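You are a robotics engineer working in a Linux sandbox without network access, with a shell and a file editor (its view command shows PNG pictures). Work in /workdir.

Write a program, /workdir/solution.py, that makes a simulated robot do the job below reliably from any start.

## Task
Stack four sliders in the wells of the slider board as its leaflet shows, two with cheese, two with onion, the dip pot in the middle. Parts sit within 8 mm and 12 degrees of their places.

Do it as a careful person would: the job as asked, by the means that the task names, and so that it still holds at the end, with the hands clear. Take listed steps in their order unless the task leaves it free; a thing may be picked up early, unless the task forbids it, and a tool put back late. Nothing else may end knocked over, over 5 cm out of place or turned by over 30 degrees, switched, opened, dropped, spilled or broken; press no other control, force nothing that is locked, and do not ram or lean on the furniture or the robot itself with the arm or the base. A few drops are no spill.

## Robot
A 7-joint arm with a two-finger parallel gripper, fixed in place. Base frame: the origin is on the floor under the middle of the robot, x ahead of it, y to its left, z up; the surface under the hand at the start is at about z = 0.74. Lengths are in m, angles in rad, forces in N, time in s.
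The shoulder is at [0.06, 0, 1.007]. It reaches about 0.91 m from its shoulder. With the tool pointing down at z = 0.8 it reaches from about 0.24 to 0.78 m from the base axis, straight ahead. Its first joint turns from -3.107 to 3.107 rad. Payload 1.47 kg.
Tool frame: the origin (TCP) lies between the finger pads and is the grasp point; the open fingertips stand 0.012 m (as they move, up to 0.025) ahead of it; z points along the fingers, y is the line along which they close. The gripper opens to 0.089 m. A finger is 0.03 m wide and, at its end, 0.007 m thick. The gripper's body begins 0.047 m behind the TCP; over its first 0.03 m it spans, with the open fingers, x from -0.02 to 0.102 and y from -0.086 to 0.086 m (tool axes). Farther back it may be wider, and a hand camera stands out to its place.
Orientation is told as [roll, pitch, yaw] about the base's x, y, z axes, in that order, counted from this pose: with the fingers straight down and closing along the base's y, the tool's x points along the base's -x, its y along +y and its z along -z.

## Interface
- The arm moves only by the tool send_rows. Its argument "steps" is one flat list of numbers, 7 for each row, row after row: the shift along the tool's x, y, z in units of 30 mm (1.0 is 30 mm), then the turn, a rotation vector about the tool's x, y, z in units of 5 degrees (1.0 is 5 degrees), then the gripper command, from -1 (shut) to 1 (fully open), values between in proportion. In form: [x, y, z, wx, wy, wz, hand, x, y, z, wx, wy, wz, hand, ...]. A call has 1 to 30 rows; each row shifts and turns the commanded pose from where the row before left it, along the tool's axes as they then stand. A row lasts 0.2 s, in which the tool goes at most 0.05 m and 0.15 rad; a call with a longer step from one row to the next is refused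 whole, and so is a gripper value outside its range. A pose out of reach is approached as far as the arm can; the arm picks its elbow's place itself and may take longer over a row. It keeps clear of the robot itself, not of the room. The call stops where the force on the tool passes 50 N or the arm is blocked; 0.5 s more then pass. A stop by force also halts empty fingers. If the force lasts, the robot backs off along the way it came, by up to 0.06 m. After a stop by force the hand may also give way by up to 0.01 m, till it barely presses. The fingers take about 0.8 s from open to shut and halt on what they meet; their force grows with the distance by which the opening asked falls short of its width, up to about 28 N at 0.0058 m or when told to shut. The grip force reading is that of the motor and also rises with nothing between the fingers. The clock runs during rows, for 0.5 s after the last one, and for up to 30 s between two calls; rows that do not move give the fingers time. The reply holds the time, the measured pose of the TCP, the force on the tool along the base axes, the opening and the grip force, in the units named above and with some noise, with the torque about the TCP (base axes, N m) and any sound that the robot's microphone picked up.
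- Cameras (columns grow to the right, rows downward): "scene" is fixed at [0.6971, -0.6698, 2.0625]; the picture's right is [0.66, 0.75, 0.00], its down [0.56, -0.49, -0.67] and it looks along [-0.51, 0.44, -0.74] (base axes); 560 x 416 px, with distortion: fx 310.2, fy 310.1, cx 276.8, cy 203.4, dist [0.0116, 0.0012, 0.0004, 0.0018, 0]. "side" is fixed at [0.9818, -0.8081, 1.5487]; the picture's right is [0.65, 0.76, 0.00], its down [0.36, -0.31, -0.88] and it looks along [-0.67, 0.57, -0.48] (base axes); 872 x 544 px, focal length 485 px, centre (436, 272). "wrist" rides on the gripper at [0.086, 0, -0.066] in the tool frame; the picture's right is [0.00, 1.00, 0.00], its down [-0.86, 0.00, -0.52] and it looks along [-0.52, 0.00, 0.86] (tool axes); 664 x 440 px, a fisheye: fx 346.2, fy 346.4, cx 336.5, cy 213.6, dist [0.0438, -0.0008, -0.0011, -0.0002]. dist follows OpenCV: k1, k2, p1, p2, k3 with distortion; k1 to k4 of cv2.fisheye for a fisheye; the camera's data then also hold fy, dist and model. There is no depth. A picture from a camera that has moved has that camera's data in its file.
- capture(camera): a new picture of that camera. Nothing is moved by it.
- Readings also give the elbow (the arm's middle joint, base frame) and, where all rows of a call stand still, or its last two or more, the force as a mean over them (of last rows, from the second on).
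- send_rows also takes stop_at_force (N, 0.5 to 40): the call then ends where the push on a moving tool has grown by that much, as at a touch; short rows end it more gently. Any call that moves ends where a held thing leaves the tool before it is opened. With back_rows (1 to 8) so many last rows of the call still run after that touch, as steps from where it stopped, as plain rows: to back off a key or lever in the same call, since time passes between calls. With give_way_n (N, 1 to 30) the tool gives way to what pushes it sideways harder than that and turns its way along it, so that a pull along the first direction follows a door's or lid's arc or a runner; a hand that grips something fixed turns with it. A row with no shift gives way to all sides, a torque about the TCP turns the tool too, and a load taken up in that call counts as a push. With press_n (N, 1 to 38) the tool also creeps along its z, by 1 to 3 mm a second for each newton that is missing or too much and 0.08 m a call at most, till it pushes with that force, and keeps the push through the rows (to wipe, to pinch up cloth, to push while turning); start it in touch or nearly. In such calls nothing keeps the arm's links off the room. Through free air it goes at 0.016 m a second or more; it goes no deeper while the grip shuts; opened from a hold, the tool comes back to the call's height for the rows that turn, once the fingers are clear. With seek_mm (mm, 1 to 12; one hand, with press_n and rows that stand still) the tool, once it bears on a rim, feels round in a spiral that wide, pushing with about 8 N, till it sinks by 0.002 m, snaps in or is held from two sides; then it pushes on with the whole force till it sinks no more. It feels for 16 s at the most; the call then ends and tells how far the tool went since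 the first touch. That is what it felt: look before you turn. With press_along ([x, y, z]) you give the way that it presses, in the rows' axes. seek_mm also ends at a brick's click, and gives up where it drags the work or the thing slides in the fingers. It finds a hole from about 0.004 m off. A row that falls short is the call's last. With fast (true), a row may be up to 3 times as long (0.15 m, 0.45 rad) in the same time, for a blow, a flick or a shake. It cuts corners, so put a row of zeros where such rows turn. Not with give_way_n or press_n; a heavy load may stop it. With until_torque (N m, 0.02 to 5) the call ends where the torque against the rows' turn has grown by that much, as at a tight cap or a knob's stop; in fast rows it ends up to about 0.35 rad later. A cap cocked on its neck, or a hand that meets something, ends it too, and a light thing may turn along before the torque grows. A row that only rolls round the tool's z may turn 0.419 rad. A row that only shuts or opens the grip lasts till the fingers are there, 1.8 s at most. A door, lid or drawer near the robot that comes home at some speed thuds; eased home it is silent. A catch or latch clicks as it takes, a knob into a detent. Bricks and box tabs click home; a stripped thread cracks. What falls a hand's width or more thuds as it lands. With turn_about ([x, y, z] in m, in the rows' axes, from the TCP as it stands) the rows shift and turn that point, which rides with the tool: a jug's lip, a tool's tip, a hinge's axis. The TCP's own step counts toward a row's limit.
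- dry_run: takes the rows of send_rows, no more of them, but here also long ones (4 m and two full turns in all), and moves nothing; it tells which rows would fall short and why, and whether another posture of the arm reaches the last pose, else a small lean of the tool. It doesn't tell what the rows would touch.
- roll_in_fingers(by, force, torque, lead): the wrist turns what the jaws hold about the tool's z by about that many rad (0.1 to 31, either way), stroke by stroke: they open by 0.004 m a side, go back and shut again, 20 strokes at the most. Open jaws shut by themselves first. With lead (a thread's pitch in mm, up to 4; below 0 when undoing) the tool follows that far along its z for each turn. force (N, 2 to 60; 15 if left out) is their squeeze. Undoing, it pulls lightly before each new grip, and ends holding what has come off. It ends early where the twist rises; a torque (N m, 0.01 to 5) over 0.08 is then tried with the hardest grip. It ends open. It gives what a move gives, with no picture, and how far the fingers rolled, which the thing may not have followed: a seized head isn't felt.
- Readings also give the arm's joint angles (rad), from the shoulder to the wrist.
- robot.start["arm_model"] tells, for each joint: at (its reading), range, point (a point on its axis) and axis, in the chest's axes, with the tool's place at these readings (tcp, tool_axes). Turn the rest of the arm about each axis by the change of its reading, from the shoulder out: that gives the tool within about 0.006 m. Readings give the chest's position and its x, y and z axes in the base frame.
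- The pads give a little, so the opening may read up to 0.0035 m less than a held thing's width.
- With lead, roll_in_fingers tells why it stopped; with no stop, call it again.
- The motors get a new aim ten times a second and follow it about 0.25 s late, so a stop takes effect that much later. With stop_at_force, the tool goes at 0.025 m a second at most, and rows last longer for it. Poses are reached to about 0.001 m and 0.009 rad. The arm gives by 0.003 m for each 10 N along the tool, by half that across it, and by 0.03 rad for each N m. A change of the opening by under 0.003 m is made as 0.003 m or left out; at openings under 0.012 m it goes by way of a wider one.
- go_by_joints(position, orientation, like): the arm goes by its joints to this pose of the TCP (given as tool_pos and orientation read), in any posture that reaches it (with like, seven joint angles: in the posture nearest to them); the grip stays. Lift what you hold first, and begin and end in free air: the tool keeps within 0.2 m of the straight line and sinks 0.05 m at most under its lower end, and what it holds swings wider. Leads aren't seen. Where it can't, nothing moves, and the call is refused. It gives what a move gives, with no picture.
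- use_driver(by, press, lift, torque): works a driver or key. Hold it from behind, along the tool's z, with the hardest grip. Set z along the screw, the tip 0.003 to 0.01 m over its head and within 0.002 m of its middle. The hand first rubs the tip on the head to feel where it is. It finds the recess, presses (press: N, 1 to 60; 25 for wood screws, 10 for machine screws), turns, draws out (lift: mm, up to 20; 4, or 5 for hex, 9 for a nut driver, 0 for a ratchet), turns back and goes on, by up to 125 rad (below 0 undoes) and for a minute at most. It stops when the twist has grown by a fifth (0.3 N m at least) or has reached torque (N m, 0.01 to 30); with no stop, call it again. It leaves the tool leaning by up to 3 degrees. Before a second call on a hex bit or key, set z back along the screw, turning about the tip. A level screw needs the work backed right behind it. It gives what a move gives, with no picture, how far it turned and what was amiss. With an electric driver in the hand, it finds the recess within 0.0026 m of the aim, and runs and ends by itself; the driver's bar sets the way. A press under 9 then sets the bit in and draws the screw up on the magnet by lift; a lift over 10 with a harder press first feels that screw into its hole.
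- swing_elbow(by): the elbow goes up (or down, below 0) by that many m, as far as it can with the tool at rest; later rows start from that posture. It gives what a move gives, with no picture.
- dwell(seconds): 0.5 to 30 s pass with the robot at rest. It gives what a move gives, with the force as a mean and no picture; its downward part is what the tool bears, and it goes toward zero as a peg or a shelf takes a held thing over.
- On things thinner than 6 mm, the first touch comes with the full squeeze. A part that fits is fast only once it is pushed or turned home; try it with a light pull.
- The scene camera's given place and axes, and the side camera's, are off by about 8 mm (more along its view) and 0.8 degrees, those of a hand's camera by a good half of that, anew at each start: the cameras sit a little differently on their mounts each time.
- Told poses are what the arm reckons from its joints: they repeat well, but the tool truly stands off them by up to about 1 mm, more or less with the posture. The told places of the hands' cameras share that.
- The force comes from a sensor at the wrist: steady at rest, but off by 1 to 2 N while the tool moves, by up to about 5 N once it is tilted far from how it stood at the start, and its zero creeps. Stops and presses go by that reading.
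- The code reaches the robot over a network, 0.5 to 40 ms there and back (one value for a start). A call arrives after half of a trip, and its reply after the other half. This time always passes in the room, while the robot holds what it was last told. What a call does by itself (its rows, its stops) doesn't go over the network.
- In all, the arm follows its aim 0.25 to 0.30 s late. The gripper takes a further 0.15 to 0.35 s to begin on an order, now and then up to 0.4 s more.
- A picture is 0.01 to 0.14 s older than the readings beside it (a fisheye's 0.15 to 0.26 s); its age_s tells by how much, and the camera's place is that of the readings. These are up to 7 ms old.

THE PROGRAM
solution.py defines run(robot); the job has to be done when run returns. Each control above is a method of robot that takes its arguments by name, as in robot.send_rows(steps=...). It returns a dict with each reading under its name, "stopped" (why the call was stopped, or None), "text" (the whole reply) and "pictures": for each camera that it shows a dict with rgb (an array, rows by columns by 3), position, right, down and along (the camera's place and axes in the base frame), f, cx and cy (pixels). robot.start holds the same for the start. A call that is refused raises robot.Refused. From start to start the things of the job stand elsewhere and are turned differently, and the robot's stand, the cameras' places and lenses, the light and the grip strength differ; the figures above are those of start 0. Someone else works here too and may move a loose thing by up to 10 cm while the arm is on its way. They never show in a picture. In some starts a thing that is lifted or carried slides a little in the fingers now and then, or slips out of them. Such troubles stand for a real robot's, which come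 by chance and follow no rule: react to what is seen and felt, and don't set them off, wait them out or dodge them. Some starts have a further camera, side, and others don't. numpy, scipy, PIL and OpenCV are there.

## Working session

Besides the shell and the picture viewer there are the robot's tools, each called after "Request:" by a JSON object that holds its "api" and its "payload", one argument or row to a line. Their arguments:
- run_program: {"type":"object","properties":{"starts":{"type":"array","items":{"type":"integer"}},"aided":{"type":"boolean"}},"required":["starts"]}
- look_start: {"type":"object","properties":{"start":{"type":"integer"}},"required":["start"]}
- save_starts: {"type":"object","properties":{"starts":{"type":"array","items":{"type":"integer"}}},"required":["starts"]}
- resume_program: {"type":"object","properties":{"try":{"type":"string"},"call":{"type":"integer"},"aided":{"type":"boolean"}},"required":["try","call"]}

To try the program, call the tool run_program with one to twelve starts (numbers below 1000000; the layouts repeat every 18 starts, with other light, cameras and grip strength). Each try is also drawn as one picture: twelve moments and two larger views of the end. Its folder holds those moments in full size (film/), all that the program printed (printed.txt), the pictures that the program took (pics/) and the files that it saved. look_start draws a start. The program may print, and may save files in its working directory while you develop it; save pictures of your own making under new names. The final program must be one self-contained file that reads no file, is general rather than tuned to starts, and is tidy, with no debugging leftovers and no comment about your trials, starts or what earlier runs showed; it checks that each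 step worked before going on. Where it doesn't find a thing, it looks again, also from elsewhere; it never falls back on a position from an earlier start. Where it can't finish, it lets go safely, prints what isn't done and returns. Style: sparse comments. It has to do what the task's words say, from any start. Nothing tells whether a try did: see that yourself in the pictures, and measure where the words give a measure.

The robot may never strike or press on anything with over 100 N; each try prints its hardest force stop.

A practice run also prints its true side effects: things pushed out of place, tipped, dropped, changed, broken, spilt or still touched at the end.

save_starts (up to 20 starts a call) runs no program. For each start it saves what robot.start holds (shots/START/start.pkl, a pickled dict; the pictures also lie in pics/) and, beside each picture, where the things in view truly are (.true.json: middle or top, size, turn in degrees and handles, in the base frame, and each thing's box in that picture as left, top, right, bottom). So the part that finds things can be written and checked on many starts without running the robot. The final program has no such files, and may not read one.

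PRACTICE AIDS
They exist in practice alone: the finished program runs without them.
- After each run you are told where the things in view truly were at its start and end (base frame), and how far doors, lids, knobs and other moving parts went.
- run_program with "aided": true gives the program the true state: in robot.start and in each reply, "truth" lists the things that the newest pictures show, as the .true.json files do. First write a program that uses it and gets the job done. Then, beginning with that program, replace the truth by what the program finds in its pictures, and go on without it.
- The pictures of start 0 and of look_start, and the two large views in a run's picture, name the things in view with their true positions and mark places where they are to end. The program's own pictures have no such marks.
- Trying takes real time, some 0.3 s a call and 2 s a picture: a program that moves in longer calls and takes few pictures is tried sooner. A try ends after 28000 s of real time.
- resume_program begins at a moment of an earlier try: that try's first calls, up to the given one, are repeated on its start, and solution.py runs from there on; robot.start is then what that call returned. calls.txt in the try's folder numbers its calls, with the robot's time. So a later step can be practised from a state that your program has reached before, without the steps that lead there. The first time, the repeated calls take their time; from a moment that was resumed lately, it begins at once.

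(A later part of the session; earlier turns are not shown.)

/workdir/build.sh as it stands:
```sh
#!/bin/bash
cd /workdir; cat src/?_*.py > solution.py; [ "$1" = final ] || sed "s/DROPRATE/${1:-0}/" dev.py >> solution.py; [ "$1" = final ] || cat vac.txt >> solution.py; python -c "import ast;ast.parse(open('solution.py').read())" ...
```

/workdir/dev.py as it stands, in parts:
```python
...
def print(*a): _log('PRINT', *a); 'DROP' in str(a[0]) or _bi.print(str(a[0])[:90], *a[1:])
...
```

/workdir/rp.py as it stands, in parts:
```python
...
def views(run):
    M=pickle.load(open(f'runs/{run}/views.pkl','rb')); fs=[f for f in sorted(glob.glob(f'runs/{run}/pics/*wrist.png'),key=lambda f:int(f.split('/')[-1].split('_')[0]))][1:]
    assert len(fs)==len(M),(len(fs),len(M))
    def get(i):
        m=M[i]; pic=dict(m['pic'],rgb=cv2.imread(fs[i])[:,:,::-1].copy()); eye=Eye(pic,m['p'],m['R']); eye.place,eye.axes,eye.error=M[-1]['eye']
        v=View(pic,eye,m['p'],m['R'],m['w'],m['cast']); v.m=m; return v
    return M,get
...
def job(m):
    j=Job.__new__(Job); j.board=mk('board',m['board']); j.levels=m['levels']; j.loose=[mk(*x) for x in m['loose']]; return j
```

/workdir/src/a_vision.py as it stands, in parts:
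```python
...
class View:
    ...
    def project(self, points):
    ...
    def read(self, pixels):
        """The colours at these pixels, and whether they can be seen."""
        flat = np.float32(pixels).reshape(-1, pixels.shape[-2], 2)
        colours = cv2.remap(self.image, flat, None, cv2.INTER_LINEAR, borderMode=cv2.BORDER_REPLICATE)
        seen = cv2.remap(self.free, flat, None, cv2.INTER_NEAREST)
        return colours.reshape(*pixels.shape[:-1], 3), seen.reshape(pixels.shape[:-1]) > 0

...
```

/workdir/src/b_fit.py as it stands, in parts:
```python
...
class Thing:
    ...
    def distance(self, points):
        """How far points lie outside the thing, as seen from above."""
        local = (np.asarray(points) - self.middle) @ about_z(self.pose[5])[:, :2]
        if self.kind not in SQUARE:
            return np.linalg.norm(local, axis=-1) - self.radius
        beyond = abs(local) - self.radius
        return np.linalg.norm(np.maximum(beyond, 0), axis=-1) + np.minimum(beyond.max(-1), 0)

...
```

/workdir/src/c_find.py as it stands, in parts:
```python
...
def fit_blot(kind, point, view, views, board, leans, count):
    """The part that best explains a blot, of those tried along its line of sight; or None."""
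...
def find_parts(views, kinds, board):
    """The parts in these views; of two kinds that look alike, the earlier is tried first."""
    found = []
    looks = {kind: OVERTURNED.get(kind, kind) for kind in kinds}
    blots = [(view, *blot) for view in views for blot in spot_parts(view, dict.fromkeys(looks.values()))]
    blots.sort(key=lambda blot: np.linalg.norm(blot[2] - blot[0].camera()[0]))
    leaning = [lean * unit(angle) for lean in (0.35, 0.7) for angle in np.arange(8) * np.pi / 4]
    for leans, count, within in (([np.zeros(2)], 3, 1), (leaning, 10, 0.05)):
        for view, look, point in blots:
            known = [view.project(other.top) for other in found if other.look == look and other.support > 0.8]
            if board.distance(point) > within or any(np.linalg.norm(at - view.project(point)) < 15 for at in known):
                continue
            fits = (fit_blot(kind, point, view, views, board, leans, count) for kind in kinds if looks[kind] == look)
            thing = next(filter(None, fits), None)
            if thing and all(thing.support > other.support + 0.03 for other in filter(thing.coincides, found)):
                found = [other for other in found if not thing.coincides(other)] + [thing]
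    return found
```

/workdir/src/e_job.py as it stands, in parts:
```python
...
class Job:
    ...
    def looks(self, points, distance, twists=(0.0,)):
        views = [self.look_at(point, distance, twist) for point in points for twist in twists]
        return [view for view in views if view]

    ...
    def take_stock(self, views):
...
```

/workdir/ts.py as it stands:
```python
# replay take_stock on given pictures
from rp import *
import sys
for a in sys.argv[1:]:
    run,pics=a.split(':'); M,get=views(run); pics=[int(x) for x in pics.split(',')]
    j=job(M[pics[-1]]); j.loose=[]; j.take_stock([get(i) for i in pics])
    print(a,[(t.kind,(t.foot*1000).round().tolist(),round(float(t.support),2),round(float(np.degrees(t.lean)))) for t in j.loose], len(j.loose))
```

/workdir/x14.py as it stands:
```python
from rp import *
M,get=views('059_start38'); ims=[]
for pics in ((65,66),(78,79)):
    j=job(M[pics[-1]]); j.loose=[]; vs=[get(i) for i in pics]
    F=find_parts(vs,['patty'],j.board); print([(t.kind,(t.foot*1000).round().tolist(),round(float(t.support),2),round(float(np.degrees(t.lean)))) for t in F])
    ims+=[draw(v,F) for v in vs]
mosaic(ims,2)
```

View /workdir/v/a.png

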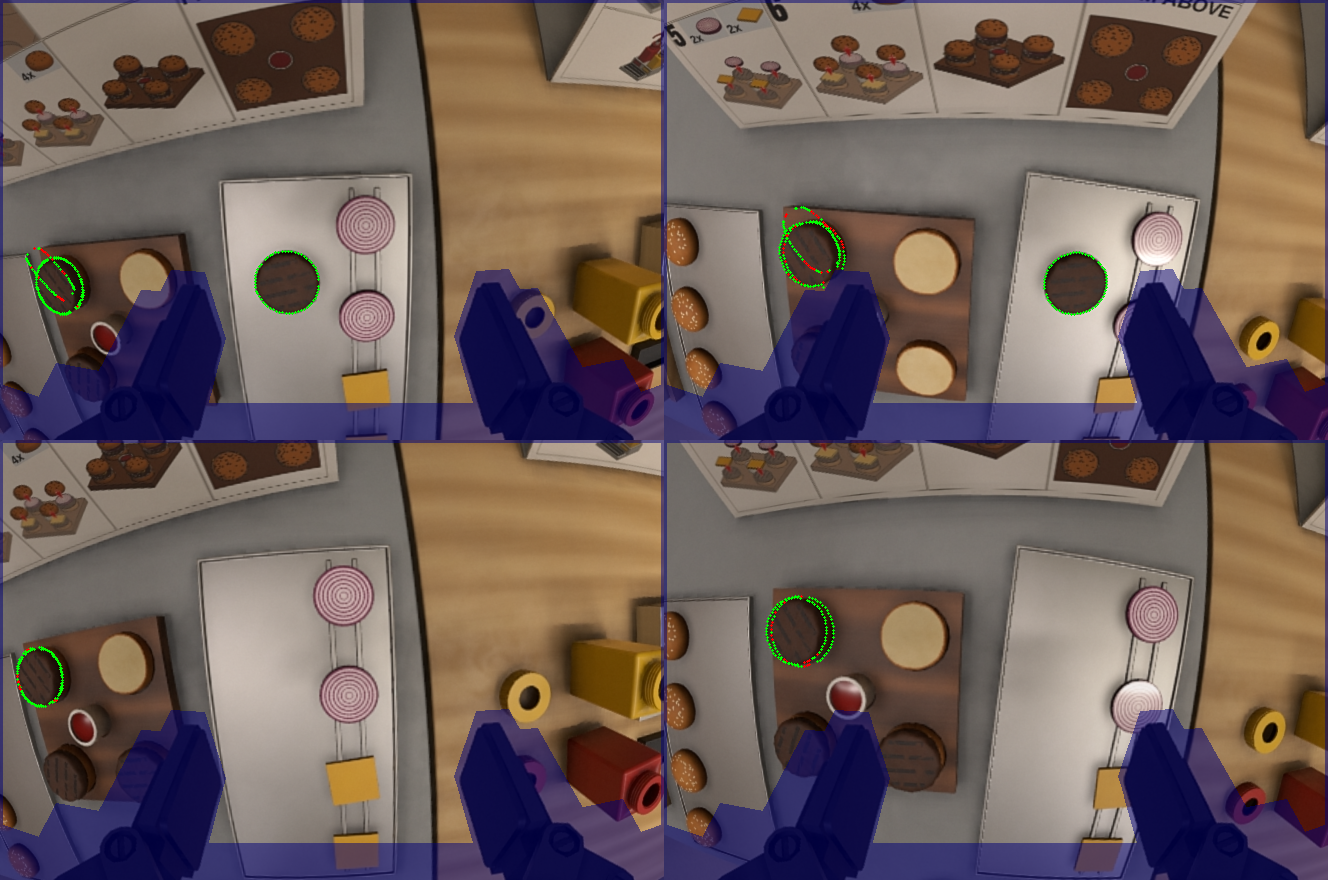

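```bash
cd /workdir && python - <<'E'
p='src/c_find.py'; s=open(p).read()
a=s.index("    for leans, count, within in (([np.zeros(2)]"); b=s.index("    return found\n")
s=s[:a]+'''    for leans, count, within in (([np.zeros(2)], 3, 1), (leaning, 10, 0.05)):
        for view, look, point in blots:
            rivals = [other for other in found if other.look == look
                      and np.linalg.norm(view.project(other.top) - view.project(point)) < 15]
            if board.distance(point) > within or any(other.support > 0.8 for other in rivals):
                continue
            fits = (fit_blot(kind, point, view, views, board, leans, count) for kind in kinds if looks[kind] == look)
            if thing := next(filter(None, fits), None):
                rivals += filter(thing.coincides, found)
                if all(thing.support > other.support + 0.03 for other in rivals):
                    found = [other for other in found if other not in rivals] + [thing]
'''+s[b:]
open(p,'w').write(s)
E
./build.sh; python x14.py; python ts.py 054_start45:141,142 054_start50:100,101 059_start38:65,66 059_start38:69,70 059_start38:78,79
cat > x15.py <<'E'
# replay every two-view look_around in aided runs, old against new; list parts that match no true thing
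from rp import *
import sys,re
from multiprocessing import Pool
K = {'dip pot': 'pot', 'bun base': 'base', 'grilled patty': 'patty', 'cheese square': 'cheese', 'onion slice': 'onion', 'bun top': 'top'}
def one(run):
    cv2.setNumThreads(1); out=[]
    M,get=views(run); L=open(f'runs/{run}/trace.txt').read().split('\n'); pic=None; done=set()
    for l in L:
        if ' PIC ' in l: pic=int(l.split()[-1])
        if ' STOCK ' in l and pic>11 and pic not in done:
            done.add(pic); j=job(M[pic]); j.loose=[]; j.take_stock([get(pic-1),get(pic)])
            T=[(K[x['name']],np.array(x['centre'])) for x in M[pic]['truth'] if x['name'] in K]
            for t in j.loose:
                k=t.kind.split()[-1]; d=min([np.linalg.norm(p-t.middle) for kk,p in T if kk==k]+[1])
                out.append((run,pic,t.kind,(t.foot*1000).round().tolist(),round(float(t.support),2),round(float(np.degrees(t.lean))),round(1000*d),j.board.distance(t.foot)))
    return out
if __name__=='__main__':
    runs=[r.split('/')[-1] for g in sys.argv[1:] for r in sorted(glob.glob('runs/'+g))]
    with Pool(2) as p: R=[x for o in p.map(one,runs,1) for x in o]
    pickle.dump(R,open('x15.pkl','wb'))
    print(len(R),'matched',sum(r[6]<=8 for r in R))
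    for r in R:
        if r[6]>8 and (r[2] not in ('onion','top') or r[6]<35 or r[4]<0.75): print(*r[:7])
E
time python x15.py '059*'
```

```text
1344 solution.py
[('patty', [533.0, 444.0, 745.0], 0.96, 0), ('patty', [378.0, 620.0, 768.0], 0.9, 5)]
[('patty', [389.0, 611.0, 780.0], 0.76, 0), ('patty', [378.0, 619.0, 769.0], 0.87, 6)]
054_start45:141,142 [('top', [325.0, 500.0, 758.0], 0.91, 38)] 1
054_start50:100,101 [('overturned top', [373.0, 653.0, 754.0], 0.92, 43)] 1
059_start38:65,66 [('onion', [616.0, 425.0, 750.0], 0.86, 0), ('patty', [533.0, 444.0, 745.0], 0.96, 0), ('onion', [554.0, 371.0, 753.0], 0.98, 0), ('cheese', [490.0, 315.0, 748.0], 0.85, 0)] 4
059_start38:69,70 [('top', [226.0, 753.0, 744.0], 0.98, 0), ('top', [167.0, 693.0, 743.0], 0.99, 0), ('onion', [614.0, 428.0, 754.0], 0.91, 0), ('patty', [527.0, 452.0, 753.0], 0.97, 5)] 4
059_start38:78,79 [('onion', [616.0, 425.0, 750.0], 0.95, 0), ('onion', [554.0, 371.0, 753.0], 0.99, 0), ('cheese', [491.0, 316.0, 750.0], 0.92, 0), ('patty', [389.0, 611.0, 780.0], 0.76, 0)] 4
368 matched 304
059_start37 14 top [337.0, 563.0, 743.0] 0.62 0 320
059_start38 70 patty [527.0, 452.0, 753.0] 0.97 5 14
059_start38 79 patty [389.0, 611.0, 780.0] 0.76 0 18
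059_start39 23 top [76.0, 536.0, 751.0] 0.91 0 10
059_start39 57 patty [506.0, 179.0, 754.0] 0.89 6 21
059_start40 14 onion [476.0, 369.0, 755.0] 0.92 0 10
059_start40 41 cheese [414.0, 316.0, 756.0] 0.91 0 10
059_start40 46 cheese [414.0, 316.0, 756.0] 0.89 0 11
real	2m23.861s
user	4m18.103s
sys	0m1.006s
```

```bash
cd /workdir && python - <<'E'
p='src/c_find.py'; s=open(p).read()
s=s.replace('''            rivals = [other for other in found if other.look == look
                      and np.linalg.norm(view.project(other.top) - view.project(point)) < 15]
''','''            alike = [other for other in found if other.look == look]
            rivals = [other for other in alike if np.linalg.norm(view.project(other.top) - view.project(point)) < 15]
''')
s=s.replace("rivals += filter(thing.coincides, found)","rivals += [other for other in alike if np.hypot(*(other.middle - thing.middle)[:2]) < 0.02]")
open(p,'w').write(s)
E
./build.sh; python x14.py; time python x15.py '053*' '054*' '059*'
```

```text
1344 solution.py
[('patty', [533.0, 444.0, 745.0], 0.96, 0), ('patty', [378.0, 620.0, 768.0], 0.9, 5)]
[('patty', [378.0, 619.0, 769.0], 0.87, 6)]
1207 matched 1005
053_start43 28 onion [541.0, 294.0, 755.0] 0.72 0 10
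053_start44 76 onion [295.0, 661.0, 783.0] 0.74 0 298
053_start47 76 top [170.0, 628.0, 750.0] 0.81 0 10
053_start51 23 top [139.0, 570.0, 754.0] 0.97 5 16
053_start51 28 top [138.0, 570.0, 753.0] 0.97 5 15
053_start51 145 top [382.0, 563.0, 766.0] 0.64 14 77
054_start45 14 patty [474.0, 267.0, 754.0] 0.98 6 15
054_start45 24 top [129.0, 506.0, 753.0] 0.91 0 14
054_start46 37 cheese [424.0, 329.0, 754.0] 0.86 0 9
054_start50 101 overturned top [373.0, 653.0, 754.0] 0.92 43 200
054_start50 119 overturned top [373.0, 653.0, 755.0] 0.93 42 73
054_start50 124 overturned top [373.0, 653.0, 754.0] 0.93 42 71
054_start50 129 overturned top [373.0, 653.0, 753.0] 0.86 42 72
054_start50 138 overturned top [374.0, 653.0, 755.0] 0.93 42 74
054_start50 143 overturned top [373.0, 653.0, 754.0] 0.93 42 73
054_start50 148 overturned top [373.0, 653.0, 755.0] 0.93 42 73
054_start50 153 overturned top [373.0, 653.0, 755.0] 0.92 42 73
054_start50 158 overturned top [373.0, 653.0, 755.0] 0.92 42 73
054_start50 163 overturned top [373.0, 653.0, 754.0] 0.93 42 73
054_start50 168 overturned top [373.0, 653.0, 754.0] 0.93 42 72
054_start50 173 overturned top [373.0, 653.0, 754.0] 0.93 42 70
054_start50 178 overturned top [373.0, 653.0, 754.0] 0.84 42 71
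059_start37 14 top [337.0, 563.0, 743.0] 0.62 0 320
059_start38 70 patty [527.0, 452.0, 753.0] 0.97 5 14
059_start39 23 top [76.0, 536.0, 751.0] 0.91 0 10
059_start39 57 patty [506.0, 179.0, 754.0] 0.89 6 21
059_start40 14 onion [476.0, 369.0, 755.0] 0.92 0 10
059_start40 41 cheese [414.0, 316.0, 756.0] 0.91 0 10
059_start40 46 cheese [414.0, 316.0, 756.0] 0.89 0 11
real	6m38.811s
user	12m46.840s
sys	0m1.937s
```

```bash
cd /workdir && cp -r src bak/src_060 && python es.py 1 '029*' '022*' '023*' '019*' '030*' 2>&1 | tail -6; ./build.sh final; awk 'length>120{print FILENAME": "FNR": "length}' solution.py; python -m pyflakes solution.py 2>&1 | head; grep -nE "open\(|pickle|truth|DEV|DROP|start ?[0-9]|imread|imwrite|print\(" solution.py; python - <<'E'
import ast,re
s=open('/workdir/solution.py').read(); t=ast.parse(s)
names=[n.name for n in ast.walk(t) if isinstance(n,(ast.FunctionDef,ast.ClassDef))]+[x.id for n in t.body if isinstance(n,ast.Assign) for tt in n.targets for x in ast.walk(tt) if isinstance(x,ast.Name)]
print('unused:',[n for n in names if len(re.findall(r'\b'+n+r'\b',s))<2])
E
md5sum solution.py
```

```text
029_start134 1.0 {} [('top', [126.0, 799.0, 744.0], np.float64(0.97))]
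019_start26 1.0 {} [('top', [126.0, 798.0, 742.0], np.float64(0.96))]
40 {(1.0, 'miss'): 0, (1.0, 'odd'): 2} 17.952067193999994
1213 solution.py
python3.13: No module named pyflakes
721:            print(f'Leaving out a view: {setback}.')
1194:                print(f'Trying again: {setback}.')
1204:        print(f'Stopping: {setback}.')
1208:            print(f'The hand may not be clear: {further}.')
1211:        print('Not done:', ', '.join(f'{count} x {name}' for name, count in missing.items()))
1213:        print('Done: four sliders and the dip pot are on the board.')
unused: ['run']
368b412e962e4c30758cbbd1f8bbf0e8  solution.py
```

Request:
{"api": "run_program", "payload": {
  "starts": [225,226,227,228,229,230,231,232,233],
  "aided": false
}}

```text
start 225: the program ran to its end; ended at 589 s after 432 calls; force stops 0; side effects: none; picture: runs/060_start225/film.png
truly, at the start (base frame, m): slider board middle [0.451, 0.493, 0.748], turned 132.0 degrees; dip pot middle [0.274, 0.406, 0.755], turned -12.0 degrees; bun base middle [0.18, 0.45, 0.752], turned 136.0 degrees; grilled patty middle [0.48, 0.257, 0.751], turned 80.0 degrees; cheese square middle [0.497, 0.167, 0.751], turned -46.0 degrees; bun top middle [0.12, 0.509, 0.756], turned 136.0 degrees; bun base middle [0.238, 0.51, 0.752], turned -154.0 degrees; grilled patty middle [0.321, 0.331, 0.747], turned -175.0 degrees; cheese square middle [0.557, 0.225, 0.751], turned -40.0 degrees; bun top middle [0.178, 0.568, 0.756], turned -174.0 degrees; bun base middle [0.296, 0.569, 0.752], turned -84.0 degrees; grilled patty middle [0.559, 0.343, 0.751], turned -156.0 degrees; onion slice middle [0.617, 0.283, 0.752], turned -34.0 degrees; bun top middle [0.236, 0.628, 0.756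], turned -124.0 degrees; bun base middle [0.354, 0.628, 0.752], turned -14.0 degrees; grilled patty middle [0.618, 0.401, 0.751], turned -121.0 degrees
truly, at the end (base frame, m): slider board middle [0.451, 0.493, 0.748], turned 132.0 degrees; dip pot middle [0.45, 0.494, 0.767], turned -33.0 degrees; bun base middle [0.377, 0.498, 0.76], turned 102.0 degrees; grilled patty middle [0.448, 0.42, 0.775], turned 90.0 degrees; cheese square middle [0.448, 0.42, 0.784], turned -49.0 degrees; bun top middle [0.377, 0.499, 0.799], turned 94.0 degrees; bun base middle [0.455, 0.567, 0.76], turned 169.0 degrees; grilled patty middle [0.378, 0.498, 0.775], turned 174.0 degrees; cheese square middle [0.378, 0.499, 0.784], turned -48.0 degrees; bun top middle [0.455, 0.567, 0.801], turned 149.0 degrees; bun base middle [0.447, 0.42, 0.76], turned -118.0 degrees; grilled patty middle [0.524, 0.489, 0.775], turned -149.0 degrees; onion slice middle [0.525, 0.49, 0.785], turned -18.0 degrees; bun top middle [0.446, 0.42, 0.799], turned -157.0 degrees; bun base middle [0.525, 0.49, 0.76], turned -23.0 degrees; grilled patty middle [0.455, 0.567, 0.775], turned -115.0 degrees
Done: four sliders and the dip pot are on the board.

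start 226: the program ran to its end; ended at 613 s after 445 calls; force stops 0; side effects: none; picture: runs/060_start226/film.png
truly, at the start (base frame, m): slider board middle [0.311, 0.562, 0.748], turned -52.0 degrees; dip pot middle [0.178, 0.496, 0.755], turned -59.0 degrees; bun base middle [0.108, 0.431, 0.748], turned 138.0 degrees; grilled patty middle [0.311, 0.321, 0.751], turned 137.0 degrees; cheese square middle [0.372, 0.264, 0.751], turned -43.0 degrees; bun top middle [-0.014, 0.578, 0.756], turned 136.0 degrees; bun base middle [0.067, 0.542, 0.752], turned -137.0 degrees; grilled patty middle [0.24, 0.409, 0.747], turned 81.0 degrees; cheese square middle [0.429, 0.324, 0.751], turned -37.0 degrees; bun top middle [0.044, 0.637, 0.756], turned -174.0 degrees; bun base middle [0.162, 0.638, 0.752], turned -84.0 degrees; grilled patty middle [0.407, 0.426, 0.751], turned -80.0 degrees; onion slice middle [0.485, 0.385, 0.752], turned -31.0 degrees; bun top middle [0.102, 0.696, 0.756], turned -124.0 degrees; bun base middle [0.22, 0.697, 0.752], turned -14.0 degrees; grilled patty middle [0.481, 0.503, 0.751], turned -118.0 degrees
truly, at the end (base frame, m): slider board middle [0.311, 0.562, 0.748], turned -52.0 degrees; dip pot middle [0.311, 0.563, 0.767], turned -97.0 degrees; bun base middle [0.303, 0.49, 0.76], turned 93.0 degrees; grilled patty middle [0.303, 0.49, 0.775], turned 123.0 degrees; cheese square middle [0.303, 0.489, 0.784], turned -52.0 degrees; bun top middle [0.239, 0.571, 0.799], turned 76.0 degrees; bun base middle [0.238, 0.572, 0.76], turned 172.0 degrees; grilled patty middle [0.238, 0.571, 0.775], turned 52.0 degrees; cheese square middle [0.238, 0.572, 0.784], turned -51.0 degrees; bun top middle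 [0.319, 0.636, 0.801], turned 132.0 degrees; bun base middle [0.384, 0.554, 0.76], turned -127.0 degrees; grilled patty middle [0.384, 0.554, 0.775], turned -92.0 degrees; onion slice middle [0.385, 0.555, 0.785], turned -35.0 degrees; bun top middle [0.303, 0.49, 0.799], turned -173.0 degrees; bun base middle [0.319, 0.636, 0.76], turned -50.0 degrees; grilled patty middle [0.318, 0.635, 0.775], turned -130.0 degrees
Trying again: the bun base is no longer where it was seen.
Done: four sliders and the dip pot are on the board.

start 227: the program ran to its end; ended at 585 s after 430 calls; force stops 0; side effects: none; picture: runs/060_start227/film.png
truly, at the start (base frame, m): slider board middle [0.366, 0.451, 0.748], turned -48.0 degrees; dip pot middle [0.237, 0.222, 0.755], turned -180.0 degrees; bun base middle [0.093, 0.438, 0.752], turned 135.0 degrees; grilled patty middle [0.343, 0.192, 0.751], turned 137.0 degrees; cheese square middle [0.404, 0.134, 0.751], turned -43.0 degrees; bun top middle [0.034, 0.498, 0.756], turned 135.0 degrees; bun base middle [0.163, 0.325, 0.748], turned 115.0 degrees; grilled patty middle [0.399, 0.252, 0.751], turned 172.0 degrees; cheese square middle [0.461, 0.195, 0.751], turned -37.0 degrees; bun top middle [0.095, 0.568, 0.756], turned 71.0 degrees; bun base middle [0.173, 0.518, 0.752], turned 31.0 degrees; grilled patty middle [0.279, 0.335, 0.747], turned 149.0 degrees; onion slice middle [0.517, 0.255, 0.752], turned -31.0 degrees; bun top middle [0.166, 0.634, 0.756], turned -66.0 degrees; bun base middle [0.27, 0.613, 0.752], turned -15.0 degrees; grilled patty middle [0.513, 0.373, 0.751], turned -118.0 degrees
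truly, at the end (base frame, m): slider board middle [0.366, 0.451, 0.748], turned -48.0 degrees; dip pot middle [0.366, 0.451, 0.767], turned 171.0 degrees; bun base middle [0.293, 0.455, 0.76], turned 91.0 degrees; grilled patty middle [0.363, 0.377, 0.775], turned 145.0 degrees; cheese square middle [0.363, 0.377, 0.784], turned -48.0 degrees; bun top middle [0.293, 0.455, 0.799], turned 83.0 degrees; bun base middle [0.363, 0.378, 0.76], turned 85.0 degrees; grilled patty middle [0.293, 0.454, 0.775], turned 178.0 degrees; cheese square middle [0.292, 0.455, 0.784], turned -48.0 degrees; bun top middle [0.361, 0.378, 0.799], turned 28.0 degrees; bun base middle [0.371, 0.525, 0.76], turned -4.0 degrees; grilled patty middle [0.439, 0.448, 0.775], turned 135.0 degrees; onion slice middle [0.44, 0.449, 0.785], turned -18.0 degrees; bun top middle [0.44, 0.448, 0.801], turned -104.0 degrees; bun base middle [0.44, 0.448, 0.76], turned -44.0 degrees; grilled patty middle [0.369, 0.523, 0.775], turned -115.0 degrees
Done: four sliders and the dip pot are on the board.

start 228: the program ran to its end; ended at 628 s after 471 calls; force stops 0; side effects: none; picture: runs/060_start228/film.png
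truly, at the start (base frame, m): slider board middle [0.308, 0.556, 0.748], turned -47.0 degrees; dip pot middle [0.252, 0.411, 0.755], turned 154.0 degrees; bun base middle [0.181, 0.47, 0.748], turned 168.0 degrees; grilled patty middle [0.323, 0.346, 0.751], turned 136.0 degrees; cheese square middle [0.384, 0.288, 0.751], turned -44.0 degrees; bun top middle [0.077, 0.589, 0.756], turned 42.0 degrees; bun base middle [0.152, 0.644, 0.752], turned -158.0 degrees; grilled patty middle [0.38, 0.406, 0.751], turned 171.0 degrees; cheese square middle [0.441, 0.348, 0.751], turned -38.0 degrees; bun top middle [0.072, 0.681, 0.756], turned 34.0 degrees; bun base middle [0.213, 0.7, 0.752], turned -88.0 degrees; grilled patty middle [0.438, 0.466, 0.751], turned -154.0 degrees; onion slice middle [0.498, 0.408, 0.752], turned -32.0 degrees; bun top middle [0.157, 0.762, 0.756], turned -128.0 degrees; bun base middle [0.275, 0.756, 0.752], turned -18.0 degrees; grilled patty middle [0.618, 0.402, 0.747], turned 124.0 degrees
truly, at the end (base frame, m): slider board middle [0.308, 0.556, 0.748], turned -47.0 degrees; dip pot middle [0.307, 0.557, 0.767], turned 132.0 degrees; bun base middle [0.38, 0.553, 0.76], turned 141.0 degrees; grilled patty middle [0.381, 0.554, 0.775], turned 127.0 degrees; cheese square middle [0.305, 0.483, 0.784], turned -48.0 degrees; bun top middle [0.381, 0.554, 0.801], turned -3.0 degrees; bun base middle [0.305, 0.484, 0.76], turned 164.0 degrees; grilled patty middle [0.234, 0.559, 0.775], turned 162.0 degrees; cheese square middle [0.233, 0.559, 0.784], turned -47.0 degrees; bun top middle [0.305, 0.483, 0.799], turned -12.0 degrees; bun base middle [0.234, 0.56, 0.76], turned -123.0 degrees; grilled patty middle [0.31, 0.63, 0.775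], turned -162.0 degrees; onion slice middle [0.311, 0.631, 0.785], turned -32.0 degrees; bun top middle [0.235, 0.56, 0.799], turned -168.0 degrees; bun base middle [0.31, 0.631, 0.76], turned -51.0 degrees; grilled patty middle [0.304, 0.483, 0.775], turned 124.0 degrees
Trying again: the patty slipped out of the fingers.
Done: four sliders and the dip pot are on the board.

start 229: the program ran to its end; ended at 608 s after 453 calls; force stops 0; side effects: none; picture: runs/060_start229/film.png
truly, at the start (base frame, m): slider board middle [0.354, 0.45, 0.748], turned -48.0 degrees; dip pot middle [0.272, 0.295, 0.755], turned 145.0 degrees; bun base middle [0.102, 0.437, 0.752], turned 137.0 degrees; grilled patty middle [0.31, 0.18, 0.751], turned 135.0 degrees; cheese square middle [0.37, 0.121, 0.751], turned -45.0 degrees; bun top middle [0.088, 0.544, 0.756], turned 28.0 degrees; bun base middle [0.159, 0.497, 0.752], turned -153.0 degrees; grilled patty middle [0.369, 0.239, 0.751], turned 170.0 degrees; cheese square middle [0.428, 0.18, 0.751], turned -39.0 degrees; bun top middle [0.168, 0.343, 0.752], turned 133.0 degrees; bun base middle [0.216, 0.557, 0.752], turned -83.0 degrees; grilled patty middle [0.427, 0.298, 0.751], turned -155.0 degrees; onion slice middle [0.487, 0.239, 0.752], turned -33.0 degrees; bun top middle [0.155, 0.615, 0.756], turned -123.0 degrees; bun base middle [0.273, 0.618, 0.752], turned -13.0 degrees; grilled patty middle [0.486, 0.357, 0.751], turned -120.0 degrees
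truly, at the end (base frame, m): slider board middle [0.354, 0.45, 0.748], turned -48.0 degrees; dip pot middle [0.354, 0.45, 0.767], turned 132.0 degrees; bun base middle [0.281, 0.455, 0.76], turned 94.0 degrees; grilled patty middle [0.351, 0.377, 0.775], turned 142.0 degrees; cheese square middle [0.351, 0.378, 0.784], turned -48.0 degrees; bun top middle [0.281, 0.455, 0.799], turned -17.0 degrees; bun base middle [0.359, 0.526, 0.76], turned 163.0 degrees; grilled patty middle [0.427, 0.447, 0.775], turned 174.0 degrees; cheese square middle [0.281, 0.456, 0.784], turned -48.0 degrees; bun top middle [0.427, 0.448, 0.801], turned 102.0 degrees; bun base middle [0.351, 0.378, 0.76], turned -116.0 degrees; grilled patty middle [0.281, 0.455, 0.775], turned -152.0 degrees; onion slice middle [0.428, 0.448, 0.785], turned -20.0 degrees; bun top middle [0.35, 0.378, 0.799], turned -163.0 degrees; bun base middle [0.428, 0.447, 0.76], turned -50.0 degrees; grilled patty middle [0.358, 0.525, 0.775], turned -118.0 degrees
Trying again: the bun top is no longer where it was seen.
Done: four sliders and the dip pot are on the board.

start 230: the program ran to its end; ended at 600 s after 439 calls; force stops 0; side effects: none; picture: runs/060_start230/film.png
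truly, at the start (base frame, m): slider board middle [0.428, 0.526, 0.748], turned -43.0 degrees; dip pot middle [0.222, 0.35, 0.755], turned -161.0 degrees; bun base middle [0.174, 0.519, 0.752], turned 132.0 degrees; grilled patty middle [0.256, 0.424, 0.747], turned -112.0 degrees; cheese square middle [0.455, 0.201, 0.751], turned -44.0 degrees; bun top middle [0.118, 0.581, 0.756], turned 132.0 degrees; bun base middle [0.236, 0.575, 0.752], turned -158.0 degrees; grilled patty middle [0.334, 0.356, 0.747], turned -100.0 degrees; cheese square middle [0.513, 0.26, 0.751], turned -38.0 degrees; bun top middle [0.179, 0.637, 0.756], turned -178.0 degrees; bun base middle [0.297, 0.63, 0.752], turned -88.0 degrees; grilled patty middle [0.511, 0.378, 0.751], turned -154.0 degrees; onion slice middle [0.571, 0.32, 0.752], turned -32.0 degrees; bun top middle [0.241, 0.693, 0.756], turned -128.0 degrees; bun base middle [0.359, 0.686, 0.752], turned -18.0 degrees; grilled patty middle [0.568, 0.438, 0.751], turned -119.0 degrees
truly, at the end (base frame, m): slider board middle [0.428, 0.526, 0.748], turned -43.0 degrees; dip pot middle [0.428, 0.527, 0.767], turned -178.0 degrees; bun base middle [0.355, 0.523, 0.76], turned 102.0 degrees; grilled patty middle [0.355, 0.523, 0.775], turned -129.0 degrees; cheese square middle [0.432, 0.453, 0.784], turned -42.0 degrees; bun top middle [0.355, 0.523, 0.799], turned 95.0 degrees; bun base middle [0.426, 0.6, 0.76], turned 176.0 degrees; grilled patty middle [0.432, 0.453, 0.775], turned -105.0 degrees; cheese square middle [0.355, 0.524, 0.784], turned -43.0 degrees; bun top middle [0.426, 0.6, 0.801], turned 150.0 degrees; bun base middle [0.432, 0.454, 0.76], turned -118.0 degrees; grilled patty middle [0.501,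 0.529, 0.775], turned -146.0 degrees; onion slice middle [0.503, 0.531, 0.785], turned -16.0 degrees; bun top middle [0.432, 0.454, 0.799], turned -156.0 degrees; bun base middle [0.502, 0.53, 0.76], turned -44.0 degrees; grilled patty middle [0.426, 0.6, 0.775], turned -112.0 degrees
Done: four sliders and the dip pot are on the board.

start 231: the program ran to its end; ended at 592 s after 435 calls; force stops 0; side effects: none; picture: runs/060_start231/film.png
truly, at the start (base frame, m): slider board middle [0.458, 0.561, 0.748], turned -46.0 degrees; dip pot middle [0.306, 0.5, 0.755], turned 128.0 degrees; bun base middle [0.226, 0.444, 0.748], turned 61.0 degrees; grilled patty middle [0.343, 0.433, 0.747], turned 138.0 degrees; cheese square middle [0.485, 0.244, 0.751], turned -45.0 degrees; bun top middle [0.126, 0.572, 0.756], turned 135.0 degrees; bun base middle [0.244, 0.572, 0.752], turned -155.0 degrees; grilled patty middle [0.484, 0.362, 0.751], turned 170.0 degrees; cheese square middle [0.543, 0.303, 0.751], turned -39.0 degrees; bun top middle [0.185, 0.631, 0.756], turned -175.0 degrees; bun base middle [0.303, 0.631, 0.752], turned -85.0 degrees; grilled patty middle [0.543, 0.421, 0.751], turned -155.0 degrees; onion slice middle [0.602, 0.362, 0.752], turned -33.0 degrees; bun top middle [0.243, 0.69, 0.756], turned -125.0 degrees; bun base middle [0.361, 0.69, 0.752], turned -15.0 degrees; grilled patty middle [0.601, 0.48, 0.751], turned -120.0 degrees
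truly, at the end (base frame, m): slider board middle [0.458, 0.561, 0.748], turned -46.0 degrees; dip pot middle [0.459, 0.561, 0.767], turned 108.0 degrees; bun base middle [0.386, 0.563, 0.76], turned 34.0 degrees; grilled patty middle [0.384, 0.564, 0.775], turned 124.0 degrees; cheese square middle [0.457, 0.487, 0.784], turned -47.0 degrees; bun top middle [0.385, 0.563, 0.799], turned 96.0 degrees; bun base middle [0.461, 0.635, 0.76], turned 169.0 degrees; grilled patty middle [0.457, 0.488, 0.775], turned 173.0 degrees; cheese square middle [0.385, 0.563, 0.784], turned -46.0 degrees; bun top middle [0.461, 0.635, 0.801], turned 150.0 degrees; bun base middle [0.458, 0.488, 0.76], turned -118.0 degrees; grilled patty middle [0.532, 0.559, 0.775], turned -153.0 degrees; onion slice middle [0.533, 0.559, 0.785], turned -23.0 degrees; bun top middle [0.458, 0.487, 0.799], turned -156.0 degrees; bun base middle [0.533, 0.56, 0.76], turned -23.0 degrees; grilled patty middle [0.461, 0.634, 0.775], turned -118.0 degrees
Done: four sliders and the dip pot are on the board.

start 232: the program ran to its end; ended at 587 s after 428 calls; force stops 0; side effects: none; picture: runs/060_start232/film.png
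truly, at the start (base frame, m): slider board middle [0.419, 0.43, 0.748], turned -41.0 degrees; dip pot middle [0.24, 0.289, 0.755], turned -148.0 degrees; bun base middle [0.153, 0.409, 0.752], turned 138.0 degrees; grilled patty middle [0.319, 0.322, 0.747], turned 39.0 degrees; cheese square middle [0.444, 0.111, 0.751], turned -45.0 degrees; bun top middle [0.09, 0.465, 0.756], turned 138.0 degrees; bun base middle [0.208, 0.471, 0.752], turned -152.0 degrees; grilled patty middle [0.412, 0.183, 0.751], turned -66.0 degrees; cheese square middle [0.502, 0.17, 0.751], turned -39.0 degrees; bun top middle [0.146, 0.527, 0.756], turned -172.0 degrees; bun base middle [0.264, 0.532, 0.752], turned -82.0 degrees; grilled patty middle [0.501, 0.288, 0.751], turned -155.0 degrees; onion slice middle [0.561, 0.229, 0.752], turned -33.0 degrees; bun top middle [0.246, 0.652, 0.756], turned -44.0 degrees; bun base middle [0.319, 0.594, 0.752], turned -12.0 degrees; grilled patty middle [0.56, 0.347, 0.751], turned -120.0 degrees
truly, at the end (base frame, m): slider board middle [0.419, 0.43, 0.748], turned -41.0 degrees; dip pot middle [0.418, 0.431, 0.767], turned -157.0 degrees; bun base middle [0.346, 0.426, 0.76], turned 110.0 degrees; grilled patty middle [0.414, 0.503, 0.775], turned 37.0 degrees; cheese square middle [0.424, 0.357, 0.784], turned -42.0 degrees; bun top middle [0.414, 0.504, 0.801], turned 100.0 degrees; bun base middle [0.414, 0.504, 0.76], turned 176.0 degrees; grilled patty middle [0.492, 0.435, 0.775], turned -15.0 degrees; cheese square middle [0.347, 0.426, 0.784], turned -41.0 degrees; bun top middle [0.424, 0.357, 0.799], turned 156.0 degrees; bun base middle [0.424, 0.358, 0.76], turned -102.0 degrees; grilled patty middle [0.346, 0.427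, 0.775], turned -139.0 degrees; onion slice middle [0.494, 0.437, 0.785], turned -8.0 degrees; bun top middle [0.346, 0.426, 0.799], turned -93.0 degrees; bun base middle [0.492, 0.436, 0.76], turned -30.0 degrees; grilled patty middle [0.423, 0.357, 0.775], turned -106.0 degrees
Done: four sliders and the dip pot are on the board.

start 233: the program ran to its end; ended at 645 s after 483 calls; force stops 0; side effects: none; picture: runs/060_start233/film.png
truly, at the start (base frame, m): slider board middle [0.287, 0.528, 0.748], turned -47.0 degrees; dip pot middle [0.157, 0.424, 0.755], turned 34.0 degrees; bun base middle [0.217, 0.351, 0.748], turned 39.0 degrees; grilled patty middle [0.284, 0.304, 0.751], turned 135.0 degrees; cheese square middle [0.343, 0.244, 0.751], turned -45.0 degrees; bun top middle [0.019, 0.597, 0.756], turned 137.0 degrees; bun base middle [0.137, 0.6, 0.752], turned -153.0 degrees; grilled patty middle [0.343, 0.362, 0.751], turned 170.0 degrees; cheese square middle [0.402, 0.303, 0.751], turned -39.0 degrees; bun top middle [0.076, 0.658, 0.756], turned -173.0 degrees; bun base middle [0.194, 0.661, 0.752], turned -83.0 degrees; grilled patty middle [0.401, 0.421, 0.751], turned -155.0 degrees; onion slice middle [0.461, 0.362, 0.752], turned -33.0 degrees; bun top middle [0.132, 0.718, 0.756], turned -123.0 degrees; bun base middle [0.25, 0.722, 0.752], turned -13.0 degrees; grilled patty middle [0.444, 0.225, 0.747], turned 32.0 degrees
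truly, at the end (base frame, m): slider board middle [0.287, 0.528, 0.748], turned -47.0 degrees; dip pot middle [0.287, 0.528, 0.767], turned -2.0 degrees; bun base middle [0.285, 0.455, 0.76], turned 11.0 degrees; grilled patty middle [0.36, 0.525, 0.775], turned 124.0 degrees; cheese square middle [0.284, 0.455, 0.784], turned -47.0 degrees; bun top middle [0.214, 0.53, 0.799], turned 57.0 degrees; bun base middle [0.213, 0.531, 0.76], turned 167.0 degrees; grilled patty middle [0.213, 0.53, 0.775], turned 162.0 degrees; cheese square middle [0.214, 0.531, 0.784], turned -47.0 degrees; bun top middle [0.285, 0.455, 0.799], turned 141.0 degrees; bun base middle [0.361, 0.526, 0.76], turned -119.0 degrees; grilled patty middle [0.29, 0.601, 0.775], turned -166.0 degrees; onion slice middle [0.362, 0.526, 0.785], turned -33.0 degrees; bun top middle [0.361, 0.526, 0.801], turned -165.0 degrees; bun base middle [0.29, 0.602, 0.76], turned -60.0 degrees; grilled patty middle [0.284, 0.454, 0.775], turned 49.0 degrees
Trying again: the bun base is no longer where it was seen.
Trying again: the bun top slipped out of the fingers.
Done: four sliders and the dip pot are on the board.
```

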